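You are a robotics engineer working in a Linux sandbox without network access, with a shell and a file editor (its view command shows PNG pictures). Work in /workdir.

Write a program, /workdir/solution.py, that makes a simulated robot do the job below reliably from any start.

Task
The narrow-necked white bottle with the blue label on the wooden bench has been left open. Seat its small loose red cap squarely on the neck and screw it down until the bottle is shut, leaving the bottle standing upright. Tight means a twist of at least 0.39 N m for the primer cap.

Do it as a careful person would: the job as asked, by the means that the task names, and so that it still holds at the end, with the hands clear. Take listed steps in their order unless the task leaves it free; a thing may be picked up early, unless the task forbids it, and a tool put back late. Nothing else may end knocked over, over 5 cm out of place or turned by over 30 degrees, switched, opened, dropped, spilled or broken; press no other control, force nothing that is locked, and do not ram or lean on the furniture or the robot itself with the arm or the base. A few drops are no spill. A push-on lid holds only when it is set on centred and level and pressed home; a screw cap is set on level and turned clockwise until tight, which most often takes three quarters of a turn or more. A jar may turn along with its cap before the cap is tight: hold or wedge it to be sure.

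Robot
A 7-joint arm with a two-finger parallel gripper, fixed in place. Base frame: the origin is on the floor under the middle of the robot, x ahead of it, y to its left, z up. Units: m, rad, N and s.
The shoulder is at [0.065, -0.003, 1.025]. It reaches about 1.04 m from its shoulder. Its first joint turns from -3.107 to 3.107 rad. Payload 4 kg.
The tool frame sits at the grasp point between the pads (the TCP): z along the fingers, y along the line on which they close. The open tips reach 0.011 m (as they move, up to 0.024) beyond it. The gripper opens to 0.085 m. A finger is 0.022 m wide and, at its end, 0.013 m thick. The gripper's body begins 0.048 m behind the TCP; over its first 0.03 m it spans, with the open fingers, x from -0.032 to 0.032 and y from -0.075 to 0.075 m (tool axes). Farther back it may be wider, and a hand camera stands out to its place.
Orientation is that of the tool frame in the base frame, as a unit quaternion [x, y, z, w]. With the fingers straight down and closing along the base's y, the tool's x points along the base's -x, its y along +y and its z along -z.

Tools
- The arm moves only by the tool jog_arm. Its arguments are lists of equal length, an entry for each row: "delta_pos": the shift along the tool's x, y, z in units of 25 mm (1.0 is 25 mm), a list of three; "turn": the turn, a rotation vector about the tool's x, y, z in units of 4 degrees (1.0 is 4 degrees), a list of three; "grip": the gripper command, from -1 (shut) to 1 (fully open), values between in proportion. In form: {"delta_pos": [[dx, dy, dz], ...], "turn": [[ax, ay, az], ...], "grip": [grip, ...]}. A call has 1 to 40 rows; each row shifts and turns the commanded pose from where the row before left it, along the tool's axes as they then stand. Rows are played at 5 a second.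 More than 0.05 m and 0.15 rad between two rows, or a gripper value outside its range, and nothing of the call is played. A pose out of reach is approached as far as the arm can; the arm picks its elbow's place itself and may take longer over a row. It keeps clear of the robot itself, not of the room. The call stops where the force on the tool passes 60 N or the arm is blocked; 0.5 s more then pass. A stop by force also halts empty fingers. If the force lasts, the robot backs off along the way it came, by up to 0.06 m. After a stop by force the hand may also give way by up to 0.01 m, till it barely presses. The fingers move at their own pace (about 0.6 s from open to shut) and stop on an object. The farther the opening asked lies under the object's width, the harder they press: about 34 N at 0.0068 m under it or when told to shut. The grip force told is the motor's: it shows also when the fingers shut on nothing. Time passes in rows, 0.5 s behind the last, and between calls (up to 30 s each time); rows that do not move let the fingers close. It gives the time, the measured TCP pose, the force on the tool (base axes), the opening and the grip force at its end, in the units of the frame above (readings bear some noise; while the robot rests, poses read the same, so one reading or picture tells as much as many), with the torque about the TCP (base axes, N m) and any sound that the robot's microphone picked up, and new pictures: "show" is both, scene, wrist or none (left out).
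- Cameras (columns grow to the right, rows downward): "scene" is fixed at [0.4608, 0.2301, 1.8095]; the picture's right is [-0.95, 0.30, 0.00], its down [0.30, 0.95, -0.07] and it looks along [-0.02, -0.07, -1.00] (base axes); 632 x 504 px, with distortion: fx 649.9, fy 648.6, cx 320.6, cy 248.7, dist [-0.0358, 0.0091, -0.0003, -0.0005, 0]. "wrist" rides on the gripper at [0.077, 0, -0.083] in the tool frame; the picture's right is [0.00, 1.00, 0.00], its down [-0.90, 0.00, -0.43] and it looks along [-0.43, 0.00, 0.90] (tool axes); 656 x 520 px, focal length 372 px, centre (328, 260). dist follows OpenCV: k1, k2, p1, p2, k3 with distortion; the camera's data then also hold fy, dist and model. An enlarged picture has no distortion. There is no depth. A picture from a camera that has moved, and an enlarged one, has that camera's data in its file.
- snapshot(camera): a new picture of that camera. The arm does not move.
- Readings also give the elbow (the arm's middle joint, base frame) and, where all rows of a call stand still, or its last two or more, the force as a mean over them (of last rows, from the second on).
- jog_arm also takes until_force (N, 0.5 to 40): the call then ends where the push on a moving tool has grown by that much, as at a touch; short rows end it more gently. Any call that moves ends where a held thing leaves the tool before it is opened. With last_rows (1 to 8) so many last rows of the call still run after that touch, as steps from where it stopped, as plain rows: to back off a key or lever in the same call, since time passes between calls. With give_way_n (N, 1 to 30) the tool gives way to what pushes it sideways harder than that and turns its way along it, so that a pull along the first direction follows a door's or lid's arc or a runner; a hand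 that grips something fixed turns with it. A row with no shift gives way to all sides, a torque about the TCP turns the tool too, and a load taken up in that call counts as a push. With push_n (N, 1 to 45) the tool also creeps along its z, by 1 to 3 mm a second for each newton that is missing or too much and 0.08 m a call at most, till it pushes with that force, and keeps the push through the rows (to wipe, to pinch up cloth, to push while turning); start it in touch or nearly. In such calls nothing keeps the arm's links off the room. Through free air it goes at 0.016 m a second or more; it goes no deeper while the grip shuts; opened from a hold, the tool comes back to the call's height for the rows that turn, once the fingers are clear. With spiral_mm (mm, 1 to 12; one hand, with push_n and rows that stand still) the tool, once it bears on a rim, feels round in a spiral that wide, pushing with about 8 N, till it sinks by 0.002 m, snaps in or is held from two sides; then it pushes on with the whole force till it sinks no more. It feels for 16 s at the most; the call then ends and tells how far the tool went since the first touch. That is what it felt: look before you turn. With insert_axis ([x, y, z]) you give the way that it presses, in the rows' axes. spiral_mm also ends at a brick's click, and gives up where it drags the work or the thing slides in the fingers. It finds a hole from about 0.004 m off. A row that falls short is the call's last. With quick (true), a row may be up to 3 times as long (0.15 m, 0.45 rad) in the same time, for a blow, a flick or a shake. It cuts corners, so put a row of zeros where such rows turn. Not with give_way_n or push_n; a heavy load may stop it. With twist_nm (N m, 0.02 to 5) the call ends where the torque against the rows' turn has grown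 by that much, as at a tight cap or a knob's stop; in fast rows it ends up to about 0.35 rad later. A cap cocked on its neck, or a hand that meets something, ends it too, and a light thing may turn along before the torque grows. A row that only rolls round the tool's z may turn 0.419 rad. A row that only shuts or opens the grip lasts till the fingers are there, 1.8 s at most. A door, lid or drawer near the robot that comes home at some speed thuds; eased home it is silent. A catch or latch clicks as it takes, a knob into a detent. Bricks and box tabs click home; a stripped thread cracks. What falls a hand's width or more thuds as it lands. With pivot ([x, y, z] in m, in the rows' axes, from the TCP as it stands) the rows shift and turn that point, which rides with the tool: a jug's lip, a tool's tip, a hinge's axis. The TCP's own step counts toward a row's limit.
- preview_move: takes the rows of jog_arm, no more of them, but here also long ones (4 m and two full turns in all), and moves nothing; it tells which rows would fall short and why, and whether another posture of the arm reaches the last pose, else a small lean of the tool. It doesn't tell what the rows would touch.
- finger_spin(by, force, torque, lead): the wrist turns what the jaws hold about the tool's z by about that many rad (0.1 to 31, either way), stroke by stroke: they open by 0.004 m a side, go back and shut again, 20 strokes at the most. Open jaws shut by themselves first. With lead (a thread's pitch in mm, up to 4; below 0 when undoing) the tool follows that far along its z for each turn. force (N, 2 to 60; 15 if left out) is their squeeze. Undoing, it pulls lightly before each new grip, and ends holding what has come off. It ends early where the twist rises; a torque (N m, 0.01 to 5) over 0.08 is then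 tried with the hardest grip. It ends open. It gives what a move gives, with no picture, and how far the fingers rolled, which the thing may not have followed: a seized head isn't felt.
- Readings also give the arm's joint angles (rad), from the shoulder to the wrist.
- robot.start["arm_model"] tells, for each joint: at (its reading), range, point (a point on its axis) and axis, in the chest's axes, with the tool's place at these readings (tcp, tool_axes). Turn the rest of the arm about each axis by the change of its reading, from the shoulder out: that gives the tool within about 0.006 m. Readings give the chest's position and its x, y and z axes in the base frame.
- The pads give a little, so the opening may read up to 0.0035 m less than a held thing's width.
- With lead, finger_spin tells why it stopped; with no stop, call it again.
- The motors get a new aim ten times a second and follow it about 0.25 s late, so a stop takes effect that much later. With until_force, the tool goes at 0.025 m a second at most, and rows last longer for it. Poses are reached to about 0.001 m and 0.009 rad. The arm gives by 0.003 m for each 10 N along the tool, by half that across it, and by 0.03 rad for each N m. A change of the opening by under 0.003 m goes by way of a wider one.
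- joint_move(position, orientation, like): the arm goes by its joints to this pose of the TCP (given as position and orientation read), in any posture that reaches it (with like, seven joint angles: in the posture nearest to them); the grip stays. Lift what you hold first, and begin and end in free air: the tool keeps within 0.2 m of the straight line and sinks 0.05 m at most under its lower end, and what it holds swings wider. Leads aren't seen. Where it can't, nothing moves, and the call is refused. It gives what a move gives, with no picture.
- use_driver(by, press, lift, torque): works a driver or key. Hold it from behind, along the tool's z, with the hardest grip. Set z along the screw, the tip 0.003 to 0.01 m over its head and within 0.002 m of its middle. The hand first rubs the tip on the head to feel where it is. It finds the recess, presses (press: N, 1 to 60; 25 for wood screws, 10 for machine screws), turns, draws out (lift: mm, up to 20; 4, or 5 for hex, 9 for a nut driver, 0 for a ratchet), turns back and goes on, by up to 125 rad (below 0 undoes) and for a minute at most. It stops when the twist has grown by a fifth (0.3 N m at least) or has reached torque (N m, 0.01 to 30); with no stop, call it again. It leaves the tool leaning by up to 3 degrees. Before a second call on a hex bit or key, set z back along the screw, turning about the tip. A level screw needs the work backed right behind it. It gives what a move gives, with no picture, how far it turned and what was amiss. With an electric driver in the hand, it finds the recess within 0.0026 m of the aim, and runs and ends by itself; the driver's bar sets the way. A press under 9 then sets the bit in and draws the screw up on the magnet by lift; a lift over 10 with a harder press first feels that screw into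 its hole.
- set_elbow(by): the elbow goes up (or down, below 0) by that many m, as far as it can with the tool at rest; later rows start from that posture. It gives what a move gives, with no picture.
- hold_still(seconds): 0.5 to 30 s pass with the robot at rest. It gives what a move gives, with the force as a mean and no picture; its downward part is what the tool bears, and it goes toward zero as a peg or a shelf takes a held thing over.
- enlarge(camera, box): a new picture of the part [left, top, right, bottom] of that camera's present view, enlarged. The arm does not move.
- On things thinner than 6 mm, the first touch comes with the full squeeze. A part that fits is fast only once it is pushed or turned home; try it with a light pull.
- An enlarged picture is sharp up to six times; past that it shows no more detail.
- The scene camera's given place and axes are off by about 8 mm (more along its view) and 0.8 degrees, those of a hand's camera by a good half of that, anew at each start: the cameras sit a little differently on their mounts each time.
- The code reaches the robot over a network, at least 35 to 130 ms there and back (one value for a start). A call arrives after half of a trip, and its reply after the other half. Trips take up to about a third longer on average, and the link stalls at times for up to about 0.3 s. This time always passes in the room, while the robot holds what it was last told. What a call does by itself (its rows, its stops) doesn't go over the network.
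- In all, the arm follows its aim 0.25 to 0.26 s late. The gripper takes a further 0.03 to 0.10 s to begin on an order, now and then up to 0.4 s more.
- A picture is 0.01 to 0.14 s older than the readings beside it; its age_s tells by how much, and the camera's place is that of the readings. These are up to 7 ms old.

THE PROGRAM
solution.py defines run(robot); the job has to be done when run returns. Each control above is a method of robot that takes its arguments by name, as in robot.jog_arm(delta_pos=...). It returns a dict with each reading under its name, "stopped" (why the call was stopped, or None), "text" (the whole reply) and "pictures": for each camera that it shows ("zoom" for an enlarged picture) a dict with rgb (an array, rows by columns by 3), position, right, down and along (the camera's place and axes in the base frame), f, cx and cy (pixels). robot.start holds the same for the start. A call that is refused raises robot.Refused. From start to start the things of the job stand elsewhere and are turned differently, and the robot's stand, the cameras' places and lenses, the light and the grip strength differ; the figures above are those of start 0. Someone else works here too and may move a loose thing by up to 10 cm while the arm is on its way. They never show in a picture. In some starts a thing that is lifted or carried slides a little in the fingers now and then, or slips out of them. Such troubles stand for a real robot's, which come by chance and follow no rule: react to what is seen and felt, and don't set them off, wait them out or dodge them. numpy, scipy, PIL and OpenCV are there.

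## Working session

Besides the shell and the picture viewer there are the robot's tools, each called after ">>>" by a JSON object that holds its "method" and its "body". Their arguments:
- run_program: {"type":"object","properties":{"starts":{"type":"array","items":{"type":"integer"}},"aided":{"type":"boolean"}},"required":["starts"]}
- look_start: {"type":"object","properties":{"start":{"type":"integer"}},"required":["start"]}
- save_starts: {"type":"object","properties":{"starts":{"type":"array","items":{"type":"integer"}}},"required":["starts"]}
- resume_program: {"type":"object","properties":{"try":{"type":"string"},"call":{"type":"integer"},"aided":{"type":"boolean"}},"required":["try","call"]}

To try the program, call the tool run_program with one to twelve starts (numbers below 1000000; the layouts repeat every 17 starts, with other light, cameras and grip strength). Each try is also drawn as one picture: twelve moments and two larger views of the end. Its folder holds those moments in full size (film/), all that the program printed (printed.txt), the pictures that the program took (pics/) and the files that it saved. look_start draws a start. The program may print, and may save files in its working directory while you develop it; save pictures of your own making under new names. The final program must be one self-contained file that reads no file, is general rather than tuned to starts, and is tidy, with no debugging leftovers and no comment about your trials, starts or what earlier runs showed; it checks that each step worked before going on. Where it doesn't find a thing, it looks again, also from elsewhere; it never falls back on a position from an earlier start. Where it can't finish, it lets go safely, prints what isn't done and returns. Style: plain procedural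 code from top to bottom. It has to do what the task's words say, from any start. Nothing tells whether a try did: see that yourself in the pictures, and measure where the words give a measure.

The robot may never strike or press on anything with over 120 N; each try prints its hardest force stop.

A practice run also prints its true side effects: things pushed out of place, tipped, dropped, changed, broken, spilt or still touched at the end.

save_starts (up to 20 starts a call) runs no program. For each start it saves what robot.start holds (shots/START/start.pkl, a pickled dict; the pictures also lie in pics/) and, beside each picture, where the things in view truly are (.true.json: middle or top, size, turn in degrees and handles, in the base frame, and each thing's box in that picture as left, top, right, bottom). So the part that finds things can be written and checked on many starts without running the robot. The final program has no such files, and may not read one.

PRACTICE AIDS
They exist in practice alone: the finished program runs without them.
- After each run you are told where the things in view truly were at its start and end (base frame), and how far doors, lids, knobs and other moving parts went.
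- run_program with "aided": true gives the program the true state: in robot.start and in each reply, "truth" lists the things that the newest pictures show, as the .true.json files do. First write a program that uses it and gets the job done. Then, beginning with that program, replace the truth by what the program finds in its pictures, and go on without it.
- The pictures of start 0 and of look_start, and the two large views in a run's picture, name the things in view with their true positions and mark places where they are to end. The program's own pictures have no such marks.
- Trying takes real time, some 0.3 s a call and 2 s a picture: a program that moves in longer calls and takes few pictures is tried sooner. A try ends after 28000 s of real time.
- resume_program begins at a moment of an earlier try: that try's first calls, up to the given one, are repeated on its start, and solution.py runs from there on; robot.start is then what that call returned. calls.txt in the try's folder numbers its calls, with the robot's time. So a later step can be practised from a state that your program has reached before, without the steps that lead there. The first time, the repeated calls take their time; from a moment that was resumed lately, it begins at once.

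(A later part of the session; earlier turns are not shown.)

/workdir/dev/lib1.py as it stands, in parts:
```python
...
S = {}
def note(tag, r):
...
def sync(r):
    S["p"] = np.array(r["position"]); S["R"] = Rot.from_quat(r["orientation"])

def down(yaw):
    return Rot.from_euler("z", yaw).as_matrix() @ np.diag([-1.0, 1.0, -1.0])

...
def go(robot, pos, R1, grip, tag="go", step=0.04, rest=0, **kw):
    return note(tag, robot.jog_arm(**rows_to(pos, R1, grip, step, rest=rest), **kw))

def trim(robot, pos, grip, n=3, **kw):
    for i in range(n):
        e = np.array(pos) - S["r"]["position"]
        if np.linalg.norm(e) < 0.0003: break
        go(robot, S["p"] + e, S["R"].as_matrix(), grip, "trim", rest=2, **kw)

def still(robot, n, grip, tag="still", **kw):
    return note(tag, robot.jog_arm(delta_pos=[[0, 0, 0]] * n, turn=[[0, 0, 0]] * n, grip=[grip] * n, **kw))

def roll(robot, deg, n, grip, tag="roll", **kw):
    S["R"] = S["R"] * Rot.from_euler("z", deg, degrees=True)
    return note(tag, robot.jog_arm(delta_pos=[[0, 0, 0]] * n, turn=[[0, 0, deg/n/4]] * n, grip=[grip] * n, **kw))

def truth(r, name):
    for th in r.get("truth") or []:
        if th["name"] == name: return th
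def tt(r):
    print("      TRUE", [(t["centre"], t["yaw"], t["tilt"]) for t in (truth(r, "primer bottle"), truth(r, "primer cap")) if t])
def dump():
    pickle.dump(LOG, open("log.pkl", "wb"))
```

>>> {"method": "resume_program", "body": {"try": "003_start4", "call": 28, "aided": true}}

```text
start 4: the program ran to its end; ended at 100 s after 44 calls; force stops 0; side effects: primer is still touched; primer/cap is still touched; picture: runs/004_start4/film.png
truly, at the start (base frame, m): primer bottle middle [0.513, 0.176, 0.934], turned -101.0 degrees; primer cap middle [0.622, 0.17, 0.858], turned -45.0 degrees; wiping rag middle [0.789, 0.107, 0.851]
truly, at the end (base frame, m): primer bottle middle [0.517, 0.179, 0.934], turned 177.0 degrees; primer cap middle [0.517, 0.179, 1.014], turned 84.0 degrees; rubber stamp middle [0.728, 0.347, 0.889], turned -45.0 degrees; cement pot middle [0.657, 0.417, 0.875], turned -45.0 degrees; wiping rag middle [0.789, 0.107, 0.851]; measuring beaker middle [0.421, 0.569, 0.897], turned -45.0 degrees; right-foot shoe sole middle [0.271, 0.491, 0.86], turned -42.0 degrees; ink pad middle [0.884, 0.007, 0.858], turned -45.0 degrees
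 0.4  0.  -0.1] yaw=79.9 lean=[0.41 0.04] F=[-2.7, -1.1, 26.0] T=[-0.11, 0.39, 0.05] w=0.0311 g=33.7 j7=-2.07
     mean force: [-2.15, -0.84, 23.75]
      TRUE [([0.514, 0.177, 0.934], -147.0, 0), ([0.514, 0.177, 1.014], 125.0, 0)]
roll: t=56.1 p=[0.5146, 0.1769, 1.0311] e=[0.9 0.2 0. ] yaw=71.4 lean=[0.74 0.53] F=[-0.9, -0.8, 23.5] T=[-0.09, 0.25, 0.21] w=0.0311 g=33.7 j7=-2.204
      TRUE [([0.515, 0.177, 0.934], -154.0, 0), ([0.515, 0.177, 1.014], 117.0, 0)]
      meanT [-0.042  0.234  0.064] [-0.9 -0.1 23.4]
roll: t=62.8 p=[0.5151, 0.1774, 1.031] e=[ 1.4  0.7 -0.1] yaw=62.3 lean=[0.78 0.47] F=[0.0, -0.1, 24.7] T=[-0.01, 0.18, 0.26] w=0.0311 g=33.8 j7=-2.351
      TRUE [([0.516, 0.178, 0.934], -163.0, 0), ([0.515, 0.178, 1.014], 108.0, 0)]
      meanT [-0.024  0.11   0.062] [ 0.3  0.1 24.6]
press: t=70.5 p=[0.5156, 0.1776, 1.0308] e=[ 1.9  0.9 -0.3] yaw=61.8 lean=[1.12 0.8 ] F=[-1.3, 0.2, 35.2] T=[0.01, 0.21, 0.02] w=0.0311 g=34.1 j7=-2.354
     mean force: [-1.36, -0.21, 33.92]
      TRUE [([0.516, 0.178, 0.934], -163.0, 0), ([0.516, 0.178, 1.014], 107.0, 0)]
roll: t=71.8 p=[0.5157, 0.1781, 1.0298] e=[ 2.   1.4 -1.3] yaw=53.4 lean=[1.23 0.87] F=[-1.4, -0.5, 35.2] T=[0.13, 0.11, 0.24] w=0.0311 g=33.4 j7=-2.491
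      TRUE [([0.516, 0.178, 0.934], -167.0, 0), ([0.516, 0.179, 1.014], 102.0, 0)]
      meanT [0.09  0.104 0.04 ] [-1.7  0.6 34.1]
roll: t=78.7 p=[0.5157, 0.1778, 1.0293] e=[ 2.   1.1 -1.8] yaw=44.3 lean=[1.51 0.86] F=[0.9, -0.4, 33.8] T=[-0.03, 0.02, 0.31] w=0.0311 g=33.6 j7=-2.637
      TRUE [([0.516, 0.178, 0.934], -174.0, 0), ([0.516, 0.178, 1.014], 94.0, 0)]
      meanT [-0.006  0.054  0.064] [-0.1 -0.  33.8]
press: t=86.4 p=[0.5165, 0.1781, 1.0253] e=[ 2.8  1.4 -5.8] yaw=43.7 lean=[1.85 1.24] F=[-1.9, -1.0, 42.6] T=[0.08, 0.06, -0.04] w=0.0311 g=34.3 j7=-2.642
     mean force: [-2.27, -0.77, 41.9]
      TRUE [([0.517, 0.178, 0.934], -175.0, 0), ([0.517, 0.178, 1.014], 94.0, 0)]
roll: t=87.6 p=[0.5167, 0.1787, 1.0216] e=[ 3.   2.  -9.5] yaw=35.6 lean=[1.78 0.81] F=[-1.7, 0.4, 39.8] T=[0.05, 0.06, 0.27] w=0.0311 g=33.5 j7=-2.775
      TRUE [([0.517, 0.179, 0.934], -177.0, 0), ([0.517, 0.179, 1.014], 90.0, 0)]
      meanT [0.052 0.05  0.052] [-2.1  0.8 40.4]
roll: t=94.4 p=[0.5168, 0.1785, 1.0188] e=[  3.1   1.8 -12.3] yaw=26.4 lean=[1.77 1.  ] F=[-0.8, 0.8, 41.5] T=[-0.03, -0.01, 0.27] w=0.0311 g=33.3 j7=-2.916
      TRUE [([0.517, 0.179, 0.934], 178.0, 0), ([0.517, 0.179, 1.014], 85.0, 0)]
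      meanT [-0.036  0.014  0.038] [-1.3  1.1 41.9]
```

```bash
cd /workdir; cat $(ls -d runs/* | tail -1)/printed.txt
```

```text
start: t=47.1 p=[0.5137, 0.1767, 1.0311] e=[0. 0. 0.] yaw=80.2 lean=[ 0.32 -0.03] F=[-1.4, -0.3, 14.9] T=[-0.09, 0.32, 0.07] w=0.0311 g=33.6 j7=-2.068
      meanT [-0.094  0.302  0.02 ] [-1.1 -0.9 15.1]
press: t=54.9 p=[0.5141, 0.1767, 1.031] e=[ 0.4  0.  -0.1] yaw=79.9 lean=[0.41 0.04] F=[-2.7, -1.1, 26.0] T=[-0.11, 0.39, 0.05] w=0.0311 g=33.7 j7=-2.07
     mean force: [-2.15, -0.84, 23.75]
      TRUE [([0.514, 0.177, 0.934], -147.0, 0), ([0.514, 0.177, 1.014], 125.0, 0)]
roll: t=56.1 p=[0.5146, 0.1769, 1.0311] e=[0.9 0.2 0. ] yaw=71.4 lean=[0.74 0.53] F=[-0.9, -0.8, 23.5] T=[-0.09, 0.25, 0.21] w=0.0311 g=33.7 j7=-2.204
      TRUE [([0.515, 0.177, 0.934], -154.0, 0), ([0.515, 0.177, 1.014], 117.0, 0)]
      meanT [-0.042  0.234  0.064] [-0.9 -0.1 23.4]
roll: t=62.8 p=[0.5151, 0.1774, 1.031] e=[ 1.4  0.7 -0.1] yaw=62.3 lean=[0.78 0.47] F=[0.0, -0.1, 24.7] T=[-0.01, 0.18, 0.26] w=0.0311 g=33.8 j7=-2.351
      TRUE [([0.516, 0.178, 0.934], -163.0, 0), ([0.515, 0.178, 1.014], 108.0, 0)]
      meanT [-0.024  0.11   0.062] [ 0.3  0.1 24.6]
press: t=70.5 p=[0.5156, 0.1776, 1.0308] e=[ 1.9  0.9 -0.3] yaw=61.8 lean=[1.12 0.8 ] F=[-1.3, 0.2, 35.2] T=[0.01, 0.21, 0.02] w=0.0311 g=34.1 j7=-2.354
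     mean force: [-1.36, -0.21, 33.92]
      TRUE [([0.516, 0.178, 0.934], -163.0, 0), ([0.516, 0.178, 1.014], 107.0, 0)]
roll: t=71.8 p=[0.5157, 0.1781, 1.0298] e=[ 2.   1.4 -1.3] yaw=53.4 lean=[1.23 0.87] F=[-1.4, -0.5, 35.2] T=[0.13, 0.11, 0.24] w=0.0311 g=33.4 j7=-2.491
      TRUE [([0.516, 0.178, 0.934], -167.0, 0), ([0.516, 0.179, 1.014], 102.0, 0)]
      meanT [0.09  0.104 0.04 ] [-1.7  0.6 34.1]
roll: t=78.7 p=[0.5157, 0.1778, 1.0293] e=[ 2.   1.1 -1.8] yaw=44.3 lean=[1.51 0.86] F=[0.9, -0.4, 33.8] T=[-0.03, 0.02, 0.31] w=0.0311 g=33.6 j7=-2.637
      TRUE [([0.516, 0.178, 0.934], -174.0, 0), ([0.516, 0.178, 1.014], 94.0, 0)]
      meanT [-0.006  0.054  0.064] [-0.1 -0.  33.8]
press: t=86.4 p=[0.5165, 0.1781, 1.0253] e=[ 2.8  1.4 -5.8] yaw=43.7 lean=[1.85 1.24] F=[-1.9, -1.0, 42.6] T=[0.08, 0.06, -0.04] w=0.0311 g=34.3 j7=-2.642
     mean force: [-2.27, -0.77, 41.9]
      TRUE [([0.517, 0.178, 0.934], -175.0, 0), ([0.517, 0.178, 1.014], 94.0, 0)]
roll: t=87.6 p=[0.5167, 0.1787, 1.0216] e=[ 3.   2.  -9.5] yaw=35.6 lean=[1.78 0.81] F=[-1.7, 0.4, 39.8] T=[0.05, 0.06, 0.27] w=0.0311 g=33.5 j7=-2.775
      TRUE [([0.517, 0.179, 0.934], -177.0, 0), ([0.517, 0.179, 1.014], 90.0, 0)]
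      meanT [0.052 0.05  0.052] [-2.1  0.8 40.4]
roll: t=94.4 p=[0.5168, 0.1785, 1.0188] e=[  3.1   1.8 -12.3] yaw=26.4 lean=[1.77 1.  ] F=[-0.8, 0.8, 41.5] T=[-0.03, -0.01, 0.27] w=0.0311 g=33.3 j7=-2.916
      TRUE [([0.517, 0.179, 0.934], 178.0, 0), ([0.517, 0.179, 1.014], 85.0, 0)]
      meanT [-0.036  0.014  0.038] [-1.3  1.1 41.9]
```

```bash
cd /workdir; cat dev/lib1.py > solution.py; cat >> solution.py <<'E'

def run(robot):
    r = note("start", robot.start); sync(r)
    try:
        p = np.array(r["position"])
        r = go(robot, p + [0, 0, 0.004], S["R"].as_matrix(), -1, "unload")
        r = still(robot, 1, 0.2, "open")
        r = go(robot, [p[0], p[1], 1.06], S["R"].as_matrix(), 0.2, "up")
        r = roll(robot, -280, 14, 0.2, show="wrist"); tt(r)
        c = truth(r, "primer cap")["centre"]
        Y = down(0)
        r = go(robot, [c[0], c[1], 1.029], Y, 0.2, "down", step=0.01, rest=2)
        trim(robot, [c[0], c[1], 1.029], 0.2, n=1)
        r = still(robot, 2, -1, "grip", show="wrist"); tt(r)
        for push in (20, 30, 34):
            r = still(robot, 6, -1, "press", push_n=push)
            for thr in (0.2, 0.25, 0.3, 0.35, 0.4, 0.45):
                if thr < push * 0.009: continue
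                r = roll(robot, 12, 4, -1, f"P{push} thr{thr}", push_n=push, twist_nm=thr)
                st = r["stopped"]
                r = note("hold", robot.hold_still(seconds=3))
                if not st: break
            r = still(robot, 1, -1, show="wrist"); tt(r)
    finally:
        dump()
E
```

```text
(no output)
```

>>> {"method": "resume_program", "body": {"try": "003_start4", "call": 28, "aided": true}}

```text
start 4: the program ran to its end; ended at 84 s after 19 calls; force stops 0; side effects: primer/cap is still touched; picture: runs/005_start4/film.png
truly, at the start (base frame, m): primer bottle middle [0.513, 0.176, 0.934], turned -101.0 degrees; primer cap middle [0.622, 0.17, 0.858], turned -45.0 degrees; wiping rag middle [0.789, 0.107, 0.851]
truly, at the end (base frame, m): primer bottle middle [0.515, 0.18, 0.934], turned -178.0 degrees; primer cap middle [0.515, 0.18, 1.014], turned 91.0 degrees; rubber stamp middle [0.728, 0.347, 0.889], turned -45.0 degrees; cement pot middle [0.657, 0.417, 0.875], turned -45.0 degrees; wiping rag middle [0.789, 0.107, 0.851]; measuring beaker middle [0.421, 0.569, 0.897], turned -45.0 degrees; right-foot shoe sole middle [0.271, 0.491, 0.86], turned -42.0 degrees; ink pad middle [0.884, 0.007, 0.858], turned -45.0 degrees
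    TRUE [([0.514, 0.177, 0.934], -147.0, 0), ([0.514, 0.177, 1.014], 125.0, 0)]
press: t=61.4 p=[0.514, 0.1772, 1.0285] e=[-0.6  0.1 -8.8] yaw=-0.3 lean=[-0.34  0.23] F=[-0.5, -2.1, 19.9] T=[-0.1, 0.2, 0.01] w=0.031 g=33.5 j7=2.143
     mean force: [0.12, -1.88, 17.23]
P20 thr0.2: t=63.2 p=[0.5132, 0.1792, 1.0283] e=[-1.4  2.1 -9. ] yaw=-11.9 lean=[0.04 0.34] F=[-0.3, 0.4, 19.1] T=[-0.06, -0.04, 0.17] w=0.031 g=33.8 j7=1.963
hold: t=66.8 p=[0.5133, 0.179, 1.0283] e=[-1.3  1.9 -9. ] yaw=-12.3 lean=[0.04 0.34] F=[0.1, 0.8, 19.0] T=[0.03, 0.03, 0.03] w=0.031 g=33.5 j7=1.96
     mean force: [-0.28, 0.62, 19.02]
still: t=67.6 p=[0.5133, 0.179, 1.0283] e=[-1.3  1.9 -9. ] yaw=-12.3 lean=[0.04 0.34] F=[-1.3, -0.2, 18.4] T=[-0.01, 0.08, 0.04] w=0.031 g=34.0 j7=1.958
     mean force: [-0.36, 0.83, 18.8]
      TRUE [([0.513, 0.179, 0.934], -158.0, 0), ([0.513, 0.179, 1.014], 114.0, 0)]
press: t=69.5 p=[0.5133, 0.1792, 1.0282] e=[-1.3  2.1 -9.1] yaw=-12.3 lean=[0.15 0.33] F=[-1.2, -0.8, 30.1] T=[-0.12, 0.15, 0.0] w=0.031 g=33.4 j7=1.958
     mean force: [-0.73, -0.31, 28.7]
P30 thr0.3: t=71.6 p=[0.5137, 0.1801, 1.028] e=[-0.9  3.  -9.3] yaw=-23.5 lean=[0.61 0.11] F=[-0.4, 0.2, 31.9] T=[-0.04, 0.0, 0.2] w=0.031 g=34.1 j7=1.784
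hold: t=75.2 p=[0.5137, 0.1801, 1.028] e=[-0.9  3.  -9.3] yaw=-24.0 lean=[0.63 0.22] F=[-0.4, 0.6, 30.2] T=[-0.02, -0.02, 0.05] w=0.031 g=33.9 j7=1.778
     mean force: [-0.05, 0.49, 30.91]
still: t=76.0 p=[0.5137, 0.1801, 1.028] e=[-0.9  3.  -9.3] yaw=-24.0 lean=[0.63 0.22] F=[-0.7, 0.4, 30.2] T=[0.01, 0.01, 0.04] w=0.031 g=33.6 j7=1.777
     mean force: [-0.13, 0.21, 31.09]
      TRUE [([0.514, 0.18, 0.934], -167.0, 0), ([0.514, 0.18, 1.014], 102.0, 0)]
press: t=77.8 p=[0.5137, 0.1801, 1.028] e=[-0.9  3.  -9.3] yaw=-24.0 lean=[0.72 0.08] F=[0.9, 1.0, 33.0] T=[0.0, 0.05, 0.03] w=0.031 g=34.6 j7=1.777
     mean force: [-0.43, 0.29, 33.42]
P34 thr0.35: t=80.0 p=[0.5148, 0.1798, 1.0278] e=[ 0.2  2.7 -9.5] yaw=-35.6 lean=[0.97 0.41] F=[-0.1, 1.0, 32.3] T=[-0.19, 0.06, 0.19] w=0.031 g=34.5 j7=1.606
hold: t=83.6 p=[0.5148, 0.1797, 1.0278] e=[ 0.2  2.6 -9.5] yaw=-36.0 lean=[0.98 0.41] F=[-0.5, 0.7, 32.2] T=[-0.18, 0.05, 0.03] w=0.031 g=33.4 j7=1.599
     mean force: [0.07, 0.65, 32.89]
still: t=84.4 p=[0.5148, 0.1797, 1.0278] e=[ 0.2  2.6 -9.5] yaw=-36.0 lean=[0.98 0.41] F=[0.4, 0.7, 33.2] T=[-0.21, 0.06, -0.01] w=0.031 g=33.6 j7=1.599
     mean force: [0.11, 0.63, 32.67]
      TRUE [([0.515, 0.18, 0.934], -178.0, 0), ([0.515, 0.18, 1.014], 91.0, 0)]
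```

```bash
cd /workdir; grep -v "mean force" $(ls -d runs/* | tail -1)/printed.txt | cut -c1-260
```

```text
start: t=47.1 p=[0.5137, 0.1767, 1.0311] e=[0. 0. 0.] yaw=80.2 lean=[ 0.32 -0.03] F=[-1.4, -0.3, 14.9] T=[-0.09, 0.32, 0.07] w=0.0311 g=33.6 j7=-2.068
unload: t=48.0 p=[0.5134, 0.1764, 1.0312] e=[-0.3 -0.3 -3.9] yaw=80.0 lean=[ 0.32 -0.03] F=[0.1, 0.9, 6.9] T=[-0.05, 0.16, 0.0] w=0.0311 g=33.7 j7=-2.068
open: t=49.4 p=[0.5133, 0.1763, 1.0311] e=[-0.4 -0.4 -4. ] yaw=80.0 lean=[ 0.24 -0.1 ] F=[0.1, -0.3, -0.2] T=[-0.02, 0.01, -0.01] w=0.0515 g=0.1 j7=-2.068
up: t=50.2 p=[0.5111, 0.1767, 1.0509] e=[-2.6  0.  -9.1] yaw=80.0 lean=[ 0.32 -0.03] F=[0.1, 0.4, 0.2] T=[-0.02, -0.01, 0.01] w=0.0515 g=0.1 j7=-2.073
roll: t=55.2 p=[0.5131, 0.1761, 1.0521] e=[-0.6 -0.6 -7.9] yaw=0.5 lean=[0.23 0.23] F=[0.5, -0.4, -0.8] T=[0.01, -0.06, 0.0] w=0.0515 g=0.1 j7=2.169
      TRUE [([0.514, 0.177, 0.934], -147.0, 0), ([0.514, 0.177, 1.014], 125.0, 0)]
down: t=57.0 p=[0.5134, 0.1769, 1.0207] e=[-0.6 -0.1 -8.3] yaw=-0.3 lean=[-0.34 -0.23] F=[0.7, 0.1, -0.1] T=[-0.01, -0.04, 0.02] w=0.0515 g=0.1 j7=2.133
trim: t=58.2 p=[0.514, 0.1772, 1.0287] e=[-0.6  0.1 -8.6] yaw=-0.3 lean=[-0.34 -0.23] F=[-0.1, -0.1, 0.6] T=[0.0, -0.02, 0.05] w=0.0515 g=0.0 j7=2.143
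grip: t=59.6 p=[0.514, 0.177, 1.0286] e=[-0.6 -0.1 -8.7] yaw=-0.3 lean=[-0.46  0.23] F=[1.2, -0.2, -0.2] T=[0.01, 0.02, -0.02] w=0.031 g=32.8 j7=2.145
      TRUE [([0.514, 0.177, 0.934], -147.0, 0), ([0.514, 0.177, 1.014], 125.0, 0)]
press: t=61.4 p=[0.514, 0.1772, 1.0285] e=[-0.6  0.1 -8.8] yaw=-0.3 lean=[-0.34  0.23] F=[-0.5, -2.1, 19.9] T=[-0.1, 0.2, 0.01] w=0.031 g=33.5 j7=2.143
P20 thr0.2: t=63.2 p=[0.5132, 0.1792, 1.0283] e=[-1.4  2.1 -9. ] yaw=-11.9 lean=[0.04 0.34] F=[-0.3, 0.4, 19.1] T=[-0.06, -0.04, 0.17] w=0.031 g=33.8 j7=1.963
hold: t=66.8 p=[0.5133, 0.179, 1.0283] e=[-1.3  1.9 -9. ] yaw=-12.3 lean=[0.04 0.34] F=[0.1, 0.8, 19.0] T=[0.03, 0.03, 0.03] w=0.031 g=33.5 j7=1.96
still: t=67.6 p=[0.5133, 0.179, 1.0283] e=[-1.3  1.9 -9. ] yaw=-12.3 lean=[0.04 0.34] F=[-1.3, -0.2, 18.4] T=[-0.01, 0.08, 0.04] w=0.031 g=34.0 j7=1.958
      TRUE [([0.513, 0.179, 0.934], -158.0, 0), ([0.513, 0.179, 1.014], 114.0, 0)]
press: t=69.5 p=[0.5133, 0.1792, 1.0282] e=[-1.3  2.1 -9.1] yaw=-12.3 lean=[0.15 0.33] F=[-1.2, -0.8, 30.1] T=[-0.12, 0.15, 0.0] w=0.031 g=33.4 j7=1.958
P30 thr0.3: t=71.6 p=[0.5137, 0.1801, 1.028] e=[-0.9  3.  -9.3] yaw=-23.5 lean=[0.61 0.11] F=[-0.4, 0.2, 31.9] T=[-0.04, 0.0, 0.2] w=0.031 g=34.1 j7=1.784
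hold: t=75.2 p=[0.5137, 0.1801, 1.028] e=[-0.9  3.  -9.3] yaw=-24.0 lean=[0.63 0.22] F=[-0.4, 0.6, 30.2] T=[-0.02, -0.02, 0.05] w=0.031 g=33.9 j7=1.778
still: t=76.0 p=[0.5137, 0.1801, 1.028] e=[-0.9  3.  -9.3] yaw=-24.0 lean=[0.63 0.22] F=[-0.7, 0.4, 30.2] T=[0.01, 0.01, 0.04] w=0.031 g=33.6 j7=1.777
      TRUE [([0.514, 0.18, 0.934], -167.0, 0), ([0.514, 0.18, 1.014], 102.0, 0)]
press: t=77.8 p=[0.5137, 0.1801, 1.028] e=[-0.9  3.  -9.3] yaw=-24.0 lean=[0.72 0.08] F=[0.9, 1.0, 33.0] T=[0.0, 0.05, 0.03] w=0.031 g=34.6 j7=1.777
P34 thr0.35: t=80.0 p=[0.5148, 0.1798, 1.0278] e=[ 0.2  2.7 -9.5] yaw=-35.6 lean=[0.97 0.41] F=[-0.1, 1.0, 32.3] T=[-0.19, 0.06, 0.19] w=0.031 g=34.5 j7=1.606
hold: t=83.6 p=[0.5148, 0.1797, 1.0278] e=[ 0.2  2.6 -9.5] yaw=-36.0 lean=[0.98 0.41] F=[-0.5, 0.7, 32.2] T=[-0.18, 0.05, 0.03] w=0.031 g=33.4 j7=1.599
still: t=84.4 p=[0.5148, 0.1797, 1.0278] e=[ 0.2  2.6 -9.5] yaw=-36.0 lean=[0.98 0.41] F=[0.4, 0.7, 33.2] T=[-0.21, 0.06, -0.01] w=0.031 g=33.6 j7=1.599
      TRUE [([0.515, 0.18, 0.934], -178.0, 0), ([0.515, 0.18, 1.014], 91.0, 0)]
```

```bash
cd /workdir; cat dev/lib1.py > solution.py; cat >> solution.py <<'E'

def run(robot):
    r = note("start", robot.start); sync(r)
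    try:
        r = still(robot, 6, -1, "press", push_n=30)
        for thr in (0.15, 0.18, 0.21, 0.24, 0.27):
            r = roll(robot, 12, 4, -1, f"P30 thr{thr}", push_n=30, twist_nm=thr)
            st = r["stopped"]
            r = note("hold", robot.hold_still(seconds=4))
            if not st: break
        r = still(robot, 5, -1, "unload", push_n=1)
        r = still(robot, 1, 0.2, "open"); sync(r)
        r = go(robot, S["p"] + [0, 0, 0.04], S["R"].as_matrix(), 0.2, "up")
        r = roll(robot, -280, 14, 0.2, show="wrist"); tt(r); sync(r)
        c = truth(r, "primer cap")["centre"]
        Y = down(np.radians(-20))
        g = 0.022 / 0.085 * 2 - 1
        r = go(robot, [c[0], c[1], 1.052], Y, g, "down", step=0.01, rest=2)
        trim(robot, [c[0], c[1], 1.052], g, n=2)
        r = still(robot, 10, g, "press", push_n=10, show="both"); tt(r)
        r = still(robot, 8, g, "press", push_n=45, show="both"); tt(r)
        for thr in (0.25, 0.3, 0.33, 0.36, 0.39, 0.42, 0.45, 0.5):
            r = roll(robot, 12, 4, g, f"top thr{thr}", push_n=45, twist_nm=thr, show="wrist"); tt(r)
            st = r["stopped"]
            r = note("hold", robot.hold_still(seconds=4))
            if not st: break
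        r = still(robot, 1, g, show="wrist"); tt(r)
    finally:
        dump()
E
```

```text
(no output)
```

>>> {"method": "resume_program", "body": {"try": "003_start4", "call": 28, "aided": true}}

```text
start 4: the program ran to its end; ended at 93 s after 19 calls; force stops 0; side effects: primer/cap is still touched; picture: runs/006_start4/film.png
truly, at the start (base frame, m): primer bottle middle [0.513, 0.176, 0.934], turned -101.0 degrees; primer cap middle [0.622, 0.17, 0.858], turned -45.0 degrees; wiping rag middle [0.789, 0.107, 0.851]
truly, at the end (base frame, m): primer bottle middle [0.516, 0.181, 0.934], turned -174.0 degrees; primer cap middle [0.517, 0.181, 1.014], turned 94.0 degrees; rubber stamp middle [0.728, 0.347, 0.889], turned -45.0 degrees; cement pot middle [0.657, 0.417, 0.875], turned -45.0 degrees; wiping rag middle [0.789, 0.107, 0.851]; measuring beaker middle [0.421, 0.569, 0.897], turned -45.0 degrees; right-foot shoe sole middle [0.271, 0.491, 0.86], turned -42.0 degrees; ink pad middle [0.884, 0.007, 0.858], turned -45.0 degrees
 lean=[1.8  1.02] F=[0.9, 0.8, 2.0] T=[0.12, -0.23, -0.01] w=0.0311 g=33.6 j7=-2.4
     mean force: [0.15, 1.24, 7.04]
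open: t=69.5 p=[0.5159, 0.1771, 1.0296] e=[ 2.2  0.4 -1.5] yaw=59.0 lean=[1.4  0.79] F=[0.1, 0.4, -0.3] T=[0.01, -0.03, 0.03] w=0.051 g=0.1 j7=-2.4
     mean force: [-0.01, 0.28, 0.75]
up: t=70.5 p=[0.5185, 0.1768, 1.0691] e=[ 2.6 -0.3 -0.5] yaw=59.0 lean=[1.4  0.79] F=[0.4, -0.5, 0.0] T=[0.0, 0.0, -0.03] w=0.051 g=0.1 j7=-2.402
roll: t=75.8 p=[0.516, 0.1778, 1.0701] e=[0.1 0.7 0.5] yaw=-21.0 lean=[1.18 0.71] F=[0.4, -0.9, 0.1] T=[-0.01, -0.03, -0.02] w=0.051 g=0.1 j7=1.833
      TRUE [([0.517, 0.178, 0.934], -166.0, 0), ([0.517, 0.178, 1.014], 105.0, 0)]
down: t=77.2 p=[0.5174, 0.1789, 1.0523] e=[0.4 0.9 0.3] yaw=-20.2 lean=[ 0.09 -0.13] F=[0.2, -0.8, -0.4] T=[-0.02, -0.05, 0.02] w=0.0226 g=0.0 j7=1.838
     mean force: [-0.04, 0.34, -0.41]
trim: t=78.4 p=[0.518, 0.1777, 1.0524] e=[1.4 0.6 0.7] yaw=-20.2 lean=[ 0.09 -0.13] F=[-0.6, 0.4, 0.3] T=[0.01, 0.0, -0.02] w=0.0226 g=0.0 j7=1.84
     mean force: [0.04, -0.16, -0.34]
trim: t=79.6 p=[0.5166, 0.1785, 1.0511] e=[ 1.   1.1 -0.2] yaw=-20.2 lean=[ 0.09 -0.13] F=[0.6, -0.3, -0.3] T=[0.02, 0.02, 0.04] w=0.0226 g=0.1 j7=1.836
     mean force: [0.18, 0.27, -0.19]
press: t=82.2 p=[0.5168, 0.1782, 1.0454] e=[ 1.2  0.8 -5.9] yaw=-20.1 lean=[ 0.34 -0.06] F=[0.0, 0.5, 9.1] T=[-0.04, 0.0, 0.01] w=0.0226 g=0.1 j7=1.831
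     mean force: [-0.19, -0.38, 8.12]
      TRUE [([0.517, 0.178, 0.934], -166.0, 0), ([0.517, 0.178, 1.014], 105.0, 0)]
press: t=84.9 p=[0.5162, 0.1783, 1.0417] e=[ 0.6  0.9 -9.6] yaw=-20.3 lean=[1.32 0.23] F=[-1.6, -4.7, 39.8] T=[0.0, 0.1, 0.03] w=0.0365 g=13.0 j7=1.822
     mean force: [-0.91, -3.33, 37.32]
      TRUE [([0.517, 0.179, 0.934], -165.0, 0), ([0.518, 0.179, 1.014], 105.0, 0)]
top thr0.25: t=87.2 p=[0.5151, 0.1798, 1.0441] e=[-0.5  2.4 -7.2] yaw=-31.5 lean=[ 0.94 -0.03] F=[-3.6, -4.4, 44.8] T=[-0.08, 0.3, 0.24] w=0.0249 g=8.3 j7=1.653
      TRUE [([0.516, 0.181, 0.934], -173.0, 0), ([0.517, 0.181, 1.014], 94.0, 0)]
hold: t=91.8 p=[0.5152, 0.1799, 1.0441] e=[-0.4  2.5 -7.2] yaw=-31.9 lean=[0.98 0.08] F=[-3.6, -3.7, 45.2] T=[-0.04, 0.24, 0.06] w=0.0249 g=7.5 j7=1.648
     mean force: [-3.8, -2.71, 44.41]
still: t=92.6 p=[0.5152, 0.18, 1.0441] e=[-0.4  2.6 -7.2] yaw=-31.9 lean=[0.98 0.08] F=[-3.5, -2.4, 44.0] T=[-0.03, 0.22, 0.04] w=0.0249 g=8.0 j7=1.648
     mean force: [-3.52, -2.18, 44.55]
      TRUE [([0.516, 0.181, 0.934], -174.0, 0), ([0.517, 0.181, 1.014], 94.0, 0)]
```

```bash
cd /workdir; grep -v "mean force" $(ls -d runs/* | tail -1)/printed.txt | cut -c1-260
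```

```text
start: t=47.1 p=[0.5137, 0.1767, 1.0311] e=[0. 0. 0.] yaw=80.2 lean=[ 0.32 -0.03] F=[-1.4, -0.3, 14.9] T=[-0.09, 0.32, 0.07] w=0.0311 g=33.6 j7=-2.068
press: t=49.0 p=[0.5141, 0.1766, 1.0309] e=[ 0.4 -0.1 -0.2] yaw=80.1 lean=[0.59 0.19] F=[-4.1, -1.4, 30.0] T=[-0.08, 0.34, 0.01] w=0.0311 g=33.7 j7=-2.068
P30 thr0.15: t=50.0 p=[0.5153, 0.1778, 1.031] e=[ 1.6  1.1 -0.1] yaw=77.7 lean=[0.7  0.41] F=[-0.7, 0.0, 1.1] T=[0.0, 0.07, -0.02] w=0.0311 g=33.4 j7=-2.107
     stopped in row 3: the torque grew by the amount asked; the commanded pose is now the measured one
hold: t=54.6 p=[0.5153, 0.1777, 1.031] e=[ 1.6  1.  -0.1] yaw=77.7 lean=[0.77 0.32] F=[-0.6, 0.9, 0.9] T=[-0.05, 0.04, 0.01] w=0.0311 g=34.1 j7=-2.107
P30 thr0.18: t=55.9 p=[0.5156, 0.177, 1.0309] e=[ 1.9  0.3 -0.2] yaw=71.2 lean=[1.18 0.71] F=[0.8, 0.3, 0.0] T=[-0.02, 0.07, 0.04] w=0.0311 g=33.9 j7=-2.208
     stopped in row 4: the torque grew by the amount asked; the commanded pose is now the measured one
hold: t=60.5 p=[0.5159, 0.1773, 1.0309] e=[ 2.2  0.6 -0.2] yaw=71.2 lean=[1.25 0.61] F=[-1.5, -0.6, -0.6] T=[-0.04, 0.1, 0.0] w=0.0311 g=33.7 j7=-2.208
P30 thr0.21: t=62.4 p=[0.5179, 0.1792, 1.0307] e=[ 4.2  2.5 -0.4] yaw=59.6 lean=[2.24 1.15] F=[-3.7, 0.0, 29.0] T=[0.06, 0.35, 0.21] w=0.0311 g=33.7 j7=-2.395
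hold: t=66.9 p=[0.5183, 0.1791, 1.0307] e=[ 4.6  2.4 -0.4] yaw=59.1 lean=[2.24 1.4 ] F=[-2.9, 0.6, 29.9] T=[0.0, 0.2, 0.03] w=0.0311 g=33.7 j7=-2.398
unload: t=68.5 p=[0.5169, 0.1778, 1.0309] e=[ 3.2  1.1 -0.2] yaw=59.0 lean=[1.8  1.02] F=[0.9, 0.8, 2.0] T=[0.12, -0.23, -0.01] w=0.0311 g=33.6 j7=-2.4
open: t=69.5 p=[0.5159, 0.1771, 1.0296] e=[ 2.2  0.4 -1.5] yaw=59.0 lean=[1.4  0.79] F=[0.1, 0.4, -0.3] T=[0.01, -0.03, 0.03] w=0.051 g=0.1 j7=-2.4
up: t=70.5 p=[0.5185, 0.1768, 1.0691] e=[ 2.6 -0.3 -0.5] yaw=59.0 lean=[1.4  0.79] F=[0.4, -0.5, 0.0] T=[0.0, 0.0, -0.03] w=0.051 g=0.1 j7=-2.402
roll: t=75.8 p=[0.516, 0.1778, 1.0701] e=[0.1 0.7 0.5] yaw=-21.0 lean=[1.18 0.71] F=[0.4, -0.9, 0.1] T=[-0.01, -0.03, -0.02] w=0.051 g=0.1 j7=1.833
      TRUE [([0.517, 0.178, 0.934], -166.0, 0), ([0.517, 0.178, 1.014], 105.0, 0)]
down: t=77.2 p=[0.5174, 0.1789, 1.0523] e=[0.4 0.9 0.3] yaw=-20.2 lean=[ 0.09 -0.13] F=[0.2, -0.8, -0.4] T=[-0.02, -0.05, 0.02] w=0.0226 g=0.0 j7=1.838
trim: t=78.4 p=[0.518, 0.1777, 1.0524] e=[1.4 0.6 0.7] yaw=-20.2 lean=[ 0.09 -0.13] F=[-0.6, 0.4, 0.3] T=[0.01, 0.0, -0.02] w=0.0226 g=0.0 j7=1.84
trim: t=79.6 p=[0.5166, 0.1785, 1.0511] e=[ 1.   1.1 -0.2] yaw=-20.2 lean=[ 0.09 -0.13] F=[0.6, -0.3, -0.3] T=[0.02, 0.02, 0.04] w=0.0226 g=0.1 j7=1.836
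press: t=82.2 p=[0.5168, 0.1782, 1.0454] e=[ 1.2  0.8 -5.9] yaw=-20.1 lean=[ 0.34 -0.06] F=[0.0, 0.5, 9.1] T=[-0.04, 0.0, 0.01] w=0.0226 g=0.1 j7=1.831
      TRUE [([0.517, 0.178, 0.934], -166.0, 0), ([0.517, 0.178, 1.014], 105.0, 0)]
press: t=84.9 p=[0.5162, 0.1783, 1.0417] e=[ 0.6  0.9 -9.6] yaw=-20.3 lean=[1.32 0.23] F=[-1.6, -4.7, 39.8] T=[0.0, 0.1, 0.03] w=0.0365 g=13.0 j7=1.822
      TRUE [([0.517, 0.179, 0.934], -165.0, 0), ([0.518, 0.179, 1.014], 105.0, 0)]
top thr0.25: t=87.2 p=[0.5151, 0.1798, 1.0441] e=[-0.5  2.4 -7.2] yaw=-31.5 lean=[ 0.94 -0.03] F=[-3.6, -4.4, 44.8] T=[-0.08, 0.3, 0.24] w=0.0249 g=8.3 j7=1.653
      TRUE [([0.516, 0.181, 0.934], -173.0, 0), ([0.517, 0.181, 1.014], 94.0, 0)]
hold: t=91.8 p=[0.5152, 0.1799, 1.0441] e=[-0.4  2.5 -7.2] yaw=-31.9 lean=[0.98 0.08] F=[-3.6, -3.7, 45.2] T=[-0.04, 0.24, 0.06] w=0.0249 g=7.5 j7=1.648
still: t=92.6 p=[0.5152, 0.18, 1.0441] e=[-0.4  2.6 -7.2] yaw=-31.9 lean=[0.98 0.08] F=[-3.5, -2.4, 44.0] T=[-0.03, 0.22, 0.04] w=0.0249 g=8.0 j7=1.648
      TRUE [([0.516, 0.181, 0.934], -174.0, 0), ([0.517, 0.181, 1.014], 94.0, 0)]
```

```bash
cd /workdir; cat dev/lib1.py > solution.py; cat >> solution.py <<'E'

def lift(robot, dz, grip):
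    sync(S["r"])
    go(robot, S["p"] + [0, 0, dz], S["R"].as_matrix(), grip, "lift", step=0.02, rest=3)

def run(robot):
    r = note("start", robot.start); sync(r)
    try:
        r = still(robot, 5, -1, "unload", push_n=1)
        lift(robot, 0.05, -1)
        r = note("hold", robot.hold_still(seconds=3))
        sync(r)
        r = roll(robot, -260, 20, -1, show="wrist"); tt(r)
        Y = down(np.radians(-20))
        s = np.array([0.271, 0.491]) + 0.06 * np.array([np.cos(np.radians(-42)), np.sin(np.radians(-42))])
        r = go(robot, [s[0], s[1], 1.07], Y, -1, "over", step=0.02, rest=2, show="both"); tt(r)
        r = go(robot, [s[0], s[1], 1.02], Y, -1, "down", step=0.003, until_force=4, show="both"); tt(r)
        for thr in (0.3, 0.4, 0.5):
            r = still(robot, 8, -1, "press", push_n=25, show="both"); tt(r)
            r = roll(robot, 18, 6, -1, f"P25 thr{thr}", push_n=25, twist_nm=thr, show="wrist"); tt(r)
            print(truth(r, "right-foot shoe sole"))
            st = r["stopped"]
            r = note("hold", robot.hold_still(seconds=2))
            if not st: break
    finally:
        dump()
E
```

```text
(no output)
```

>>> {"method": "resume_program", "body": {"try": "003_start4", "call": 28, "aided": true}}

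```text
start 4: the program ran to its end; ended at 80 s after 12 calls; force stops 0; side effects: primer was pushed out of place; primer/cap is still touched; picture: runs/007_start4/film.png
truly, at the start (base frame, m): primer bottle middle [0.513, 0.176, 0.934], turned -101.0 degrees; primer cap middle [0.622, 0.17, 0.858], turned -45.0 degrees; wiping rag middle [0.789, 0.107, 0.851]
truly, at the end (base frame, m): primer bottle middle [0.316, 0.455, 0.954], turned 97.0 degrees; primer cap middle [0.316, 0.455, 1.034], turned 3.0 degrees; right-foot shoe sole middle [0.271, 0.491, 0.86], turned -42.0 degrees; measuring beaker middle [0.421, 0.569, 0.897], turned -45.0 degrees; activator dial middle [0.319, 0.744, 0.935], turned to 0.0 degrees (shut 0.0, open 180.0); bench scale tare button middle [0.544, 0.622, 0.869], slid to -0.0 (shut 0.0, open 0.002); cement pot middle [0.657, 0.417, 0.875], turned -45.0 degrees; bench scale middle [0.565, 0.721, 0.859], turned -45.0 degrees
truly, parts that move: activator dial turns from 0 (shut) to 180 (open) degrees: 0 at the start, 0 to 0 on the way, 0 at the end; bench scale tare button slides from 0 (shut) to 2 (open) mm: -0 at the start, -0 to -0 on the way, -0 at the end
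, ([0.514, 0.176, 1.063], 25.0, 0)]
over: t=63.5 p=[0.3169, 0.4507, 1.0708] e=[ 1.3 -0.2  0.8] yaw=-20.2 lean=[-0.28  0.4 ] F=[-0.8, 0.7, -2.1] T=[-0.03, -0.01, -0.04] w=0.0311 g=34.1 j7=1.431
     mean force: [-0.14, 0.23, -2.11]
      TRUE [([0.317, 0.451, 0.973], 113.0, 0), ([0.317, 0.451, 1.053], 25.0, 0)]
down: t=65.9 p=[0.3163, 0.4526, 1.0513] e=[ 0.7  1.7 31.3] yaw=-20.2 lean=[-0.3   0.29] F=[-0.5, -0.2, -2.5] T=[0.01, 0.01, 0.03] w=0.0311 g=33.7 j7=1.405
     stopped in row 9: the force on the tool changed by as much as was asked; the commanded pose now lies on the row's line, as far along as the tool got
      TRUE [([0.316, 0.453, 0.954], 113.0, 0), ([0.316, 0.452, 1.034], 25.0, 0)]
press: t=68.2 p=[0.3159, 0.4535, 1.0511] e=[ 0.3  2.6 31.1] yaw=-20.3 lean=[0.1  0.56] F=[-1.2, -1.6, 23.6] T=[-0.38, 0.13, 0.01] w=0.0311 g=34.2 j7=1.401
     mean force: [-0.86, -1.09, 18.52]
      TRUE [([0.316, 0.454, 0.954], 113.0, 0), ([0.316, 0.453, 1.034], 25.0, 0)]
P25 thr0.3: t=69.4 p=[0.316, 0.4533, 1.0512] e=[ 0.4  2.4 31.2] yaw=-25.3 lean=[0.13 0.56] F=[-0.1, 0.3, -0.3] T=[-0.02, 0.0, -0.02] w=0.0311 g=33.8 j7=1.323
     stopped in row 3: the torque grew by the amount asked; the commanded pose is now the measured one
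      TRUE [([0.316, 0.453, 0.954], 113.0, 0), ([0.316, 0.453, 1.034], 20.0, 0)]
{'name': 'right-foot shoe sole', 'centre': [0.271, 0.491, 0.86], 'size': [0.302, 0.1, 0.02], 'yaw': -42.0, 'tilt': 0, 'foot_top_z': [0.85, 0.87]}
hold: t=72.0 p=[0.3158, 0.4533, 1.0512] e=[ 0.2  2.4 31.2] yaw=-25.3 lean=[0.13 0.56] F=[0.5, -1.2, 0.2] T=[0.07, 0.0, 0.0] w=0.0311 g=33.9 j7=1.323
     mean force: [0.17, -0.15, -0.1]
press: t=74.2 p=[0.3155, 0.4536, 1.051] e=[-0.1  2.7 31. ] yaw=-25.4 lean=[0.42 0.84] F=[0.3, -1.8, 22.1] T=[-0.4, 0.11, -0.02] w=0.0311 g=33.8 j7=1.319
     mean force: [0.42, -1.75, 19.0]
      TRUE [([0.316, 0.454, 0.954], 113.0, 0), ([0.316, 0.454, 1.034], 20.0, 0)]
P25 thr0.4: t=76.9 p=[0.3152, 0.4549, 1.0505] e=[-0.4  4.  30.5] yaw=-42.6 lean=[0.61 1.24] F=[-0.5, -1.7, 24.0] T=[-0.35, 0.06, 0.28] w=0.0311 g=33.4 j7=1.049
      TRUE [([0.316, 0.455, 0.954], 98.0, 0), ([0.316, 0.455, 1.034], 4.0, 0)]
{'name': 'right-foot shoe sole', 'centre': [0.271, 0.491, 0.86], 'size': [0.302, 0.1, 0.02], 'yaw': -42.0, 'tilt': 0, 'foot_top_z': [0.85, 0.87]}
hold: t=79.5 p=[0.3153, 0.4549, 1.0505] e=[-0.3  4.  30.5] yaw=-43.1 lean=[0.5  1.28] F=[-1.2, -2.3, 22.1] T=[-0.27, 0.11, -0.01] w=0.0311 g=34.3 j7=1.04
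     mean force: [-0.51, -1.67, 23.37]
```

```bash
cd /workdir; cat $(ls -d runs/* | tail -1)/printed.txt | cut -c1-260
```

```text
start: t=47.1 p=[0.5137, 0.1767, 1.0311] e=[0. 0. 0.] yaw=80.2 lean=[ 0.32 -0.03] F=[-1.4, -0.3, 14.9] T=[-0.09, 0.32, 0.07] w=0.0311 g=33.6 j7=-2.068
unload: t=48.8 p=[0.5133, 0.1764, 1.0312] e=[-0.4 -0.3  0.1] yaw=80.2 lean=[ 0.32 -0.03] F=[-0.4, -0.2, -0.3] T=[0.0, 0.01, -0.02] w=0.0311 g=33.7 j7=-2.068
     mean force: [0.19, 0.35, 3.1]
lift: t=50.5 p=[0.5122, 0.1764, 1.0817] e=[-1.1  0.   0.5] yaw=80.2 lean=[ 0.31 -0.19] F=[-0.9, 0.2, -2.3] T=[0.03, 0.03, -0.02] w=0.0311 g=33.9 j7=-2.072
     mean force: [-0.23, 0.06, -1.98]
hold: t=54.1 p=[0.5122, 0.1764, 1.0818] e=[-1.1  0.   0.6] yaw=80.2 lean=[ 0.31 -0.19] F=[0.1, 0.0, -1.9] T=[0.01, 0.03, -0.02] w=0.0311 g=33.9 j7=-2.072
     mean force: [0.05, -0.05, -2.31]
roll: t=59.0 p=[0.5142, 0.1756, 1.0809] e=[ 2.  -0.8 -0.9] yaw=-20.1 lean=[-0.09  0.13] F=[0.7, 0.6, -2.7] T=[-0.04, 0.02, -0.05] w=0.0311 g=33.8 j7=2.101
      TRUE [([0.515, 0.176, 0.984], 113.0, 0), ([0.514, 0.176, 1.063], 25.0, 0)]
over: t=63.5 p=[0.3169, 0.4507, 1.0708] e=[ 1.3 -0.2  0.8] yaw=-20.2 lean=[-0.28  0.4 ] F=[-0.8, 0.7, -2.1] T=[-0.03, -0.01, -0.04] w=0.0311 g=34.1 j7=1.431
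     mean force: [-0.14, 0.23, -2.11]
      TRUE [([0.317, 0.451, 0.973], 113.0, 0), ([0.317, 0.451, 1.053], 25.0, 0)]
down: t=65.9 p=[0.3163, 0.4526, 1.0513] e=[ 0.7  1.7 31.3] yaw=-20.2 lean=[-0.3   0.29] F=[-0.5, -0.2, -2.5] T=[0.01, 0.01, 0.03] w=0.0311 g=33.7 j7=1.405
     stopped in row 9: the force on the tool changed by as much as was asked; the commanded pose now lies on the row's line, as far along as the tool got
      TRUE [([0.316, 0.453, 0.954], 113.0, 0), ([0.316, 0.452, 1.034], 25.0, 0)]
press: t=68.2 p=[0.3159, 0.4535, 1.0511] e=[ 0.3  2.6 31.1] yaw=-20.3 lean=[0.1  0.56] F=[-1.2, -1.6, 23.6] T=[-0.38, 0.13, 0.01] w=0.0311 g=34.2 j7=1.401
     mean force: [-0.86, -1.09, 18.52]
      TRUE [([0.316, 0.454, 0.954], 113.0, 0), ([0.316, 0.453, 1.034], 25.0, 0)]
P25 thr0.3: t=69.4 p=[0.316, 0.4533, 1.0512] e=[ 0.4  2.4 31.2] yaw=-25.3 lean=[0.13 0.56] F=[-0.1, 0.3, -0.3] T=[-0.02, 0.0, -0.02] w=0.0311 g=33.8 j7=1.323
     stopped in row 3: the torque grew by the amount asked; the commanded pose is now the measured one
      TRUE [([0.316, 0.453, 0.954], 113.0, 0), ([0.316, 0.453, 1.034], 20.0, 0)]
{'name': 'right-foot shoe sole', 'centre': [0.271, 0.491, 0.86], 'size': [0.302, 0.1, 0.02], 'yaw': -42.0, 'tilt': 0, 'foot_top_z': [0.85, 0.87]}
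hold: t=72.0 p=[0.3158, 0.4533, 1.0512] e=[ 0.2  2.4 31.2] yaw=-25.3 lean=[0.13 0.56] F=[0.5, -1.2, 0.2] T=[0.07, 0.0, 0.0] w=0.0311 g=33.9 j7=1.323
     mean force: [0.17, -0.15, -0.1]
press: t=74.2 p=[0.3155, 0.4536, 1.051] e=[-0.1  2.7 31. ] yaw=-25.4 lean=[0.42 0.84] F=[0.3, -1.8, 22.1] T=[-0.4, 0.11, -0.02] w=0.0311 g=33.8 j7=1.319
     mean force: [0.42, -1.75, 19.0]
      TRUE [([0.316, 0.454, 0.954], 113.0, 0), ([0.316, 0.454, 1.034], 20.0, 0)]
P25 thr0.4: t=76.9 p=[0.3152, 0.4549, 1.0505] e=[-0.4  4.  30.5] yaw=-42.6 lean=[0.61 1.24] F=[-0.5, -1.7, 24.0] T=[-0.35, 0.06, 0.28] w=0.0311 g=33.4 j7=1.049
      TRUE [([0.316, 0.455, 0.954], 98.0, 0), ([0.316, 0.455, 1.034], 4.0, 0)]
{'name': 'right-foot shoe sole', 'centre': [0.271, 0.491, 0.86], 'size': [0.302, 0.1, 0.02], 'yaw': -42.0, 'tilt': 0, 'foot_top_z': [0.85, 0.87]}
hold: t=79.5 p=[0.3153, 0.4549, 1.0505] e=[-0.3  4.  30.5] yaw=-43.1 lean=[0.5  1.28] F=[-1.2, -2.3, 22.1] T=[-0.27, 0.11, -0.01] w=0.0311 g=34.3 j7=1.04
     mean force: [-0.51, -1.67, 23.37]
```

```bash
cd /workdir; cat >> dev/lib1.py <<'E'

def nudge(robot, d, grip, tag="nudge", rest=3, tilt=(0, 0, 0), **kw):
    R = S["R"]
    dp = [(R.inv().apply(d) / 0.025).tolist()] + [[0, 0, 0]] * rest
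    tn = [(np.degrees(R.inv().apply(tilt)) / 4).tolist()] + [[0, 0, 0]] * rest
    r = note(tag, robot.jog_arm(delta_pos=dp, turn=tn, grip=[grip] * (rest + 1), **kw))
    F = np.array(r.get("mean force", r["ft_force"]))
    M = np.array(r["wrist_torque"]) + np.cross([0, 0, 0.19], F)
    if F[2] > 5: print("      COP mm", np.round(1000 * np.array([-M[1], M[0]]) / F[2], 1))
    return r

def balance(robot, grip, P, n=4):
    r = nudge(robot, [0, 0, 0], grip, "bal", push_n=P, rest=5) if P <= 45 else nudge(robot, [0, 0, 0], grip, "bal")
    for i in range(n):
        F = np.array(r["mean force"])
        z = Rot.from_quat(r["orientation"]).as_matrix()[:, 2]
        tilt = np.cross(z, [0, 0, -1.0])
        if np.hypot(*F[:2]) < 0.8 and abs(F[2] - P) < 2 and np.linalg.norm(tilt) < 0.006: break
        d = np.array([F[0] * 0.00025, F[1] * 0.00025, 0 if P <= 45 else (F[2] - P) * 0.00028])
        r = nudge(robot, d, grip, "bal", tilt=tilt * 0.7, **(dict(push_n=P) if P <= 45 else {}))
    return r
E
cat dev/lib1.py > solution.py; cat >> solution.py <<'E'

def run(robot):
    r = note("start", robot.start); sync(r)
    try:
        r = still(robot, 5, -1, "unload", push_n=1)
        r = still(robot, 1, 0.2, "open"); sync(r)
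        r = go(robot, S["p"] + [0, 0, 0.04], S["R"].as_matrix(), 0.2, "up")
        r = roll(robot, -280, 14, 0.2, show="wrist"); tt(r); sync(r)
        Y = down(np.radians(-20))
        g = 0.008 / 0.085 * 2 - 1
        for P, thr in ((45, 0.28), (45, 0.32), (45, 0.36), (45, 0.4), (55, 0.4), (55, 0.44)):
            c = truth(r, "primer cap")["centre"]
            sync(S["r"])
            r = go(robot, [c[0], c[1], 1.052], Y, g, "down", step=0.01, rest=2)
            trim(robot, [c[0], c[1], 1.052], g, n=1)
            r = still(robot, 10, g, "press", push_n=15)
            r = balance(robot, g, 30, 2)
            r = balance(robot, g, 45, 4)
            if P > 45: r = balance(robot, g, P, 4)
            r = roll(robot, 15, 6, g, f"top P{P} thr{thr}", twist_nm=thr, show="wrist", **(dict(push_n=P) if P <= 45 else {})); tt(r)
            if not r["stopped"]: r = still(robot, 5, g, "unload", push_n=1)
            sync(r)
            r = go(robot, S["p"] + [0, 0, 0.008], S["R"].as_matrix(), g, "off", rest=2, show="wrist"); tt(r)
    finally:
        dump()
E
```

```text
(no output)
```

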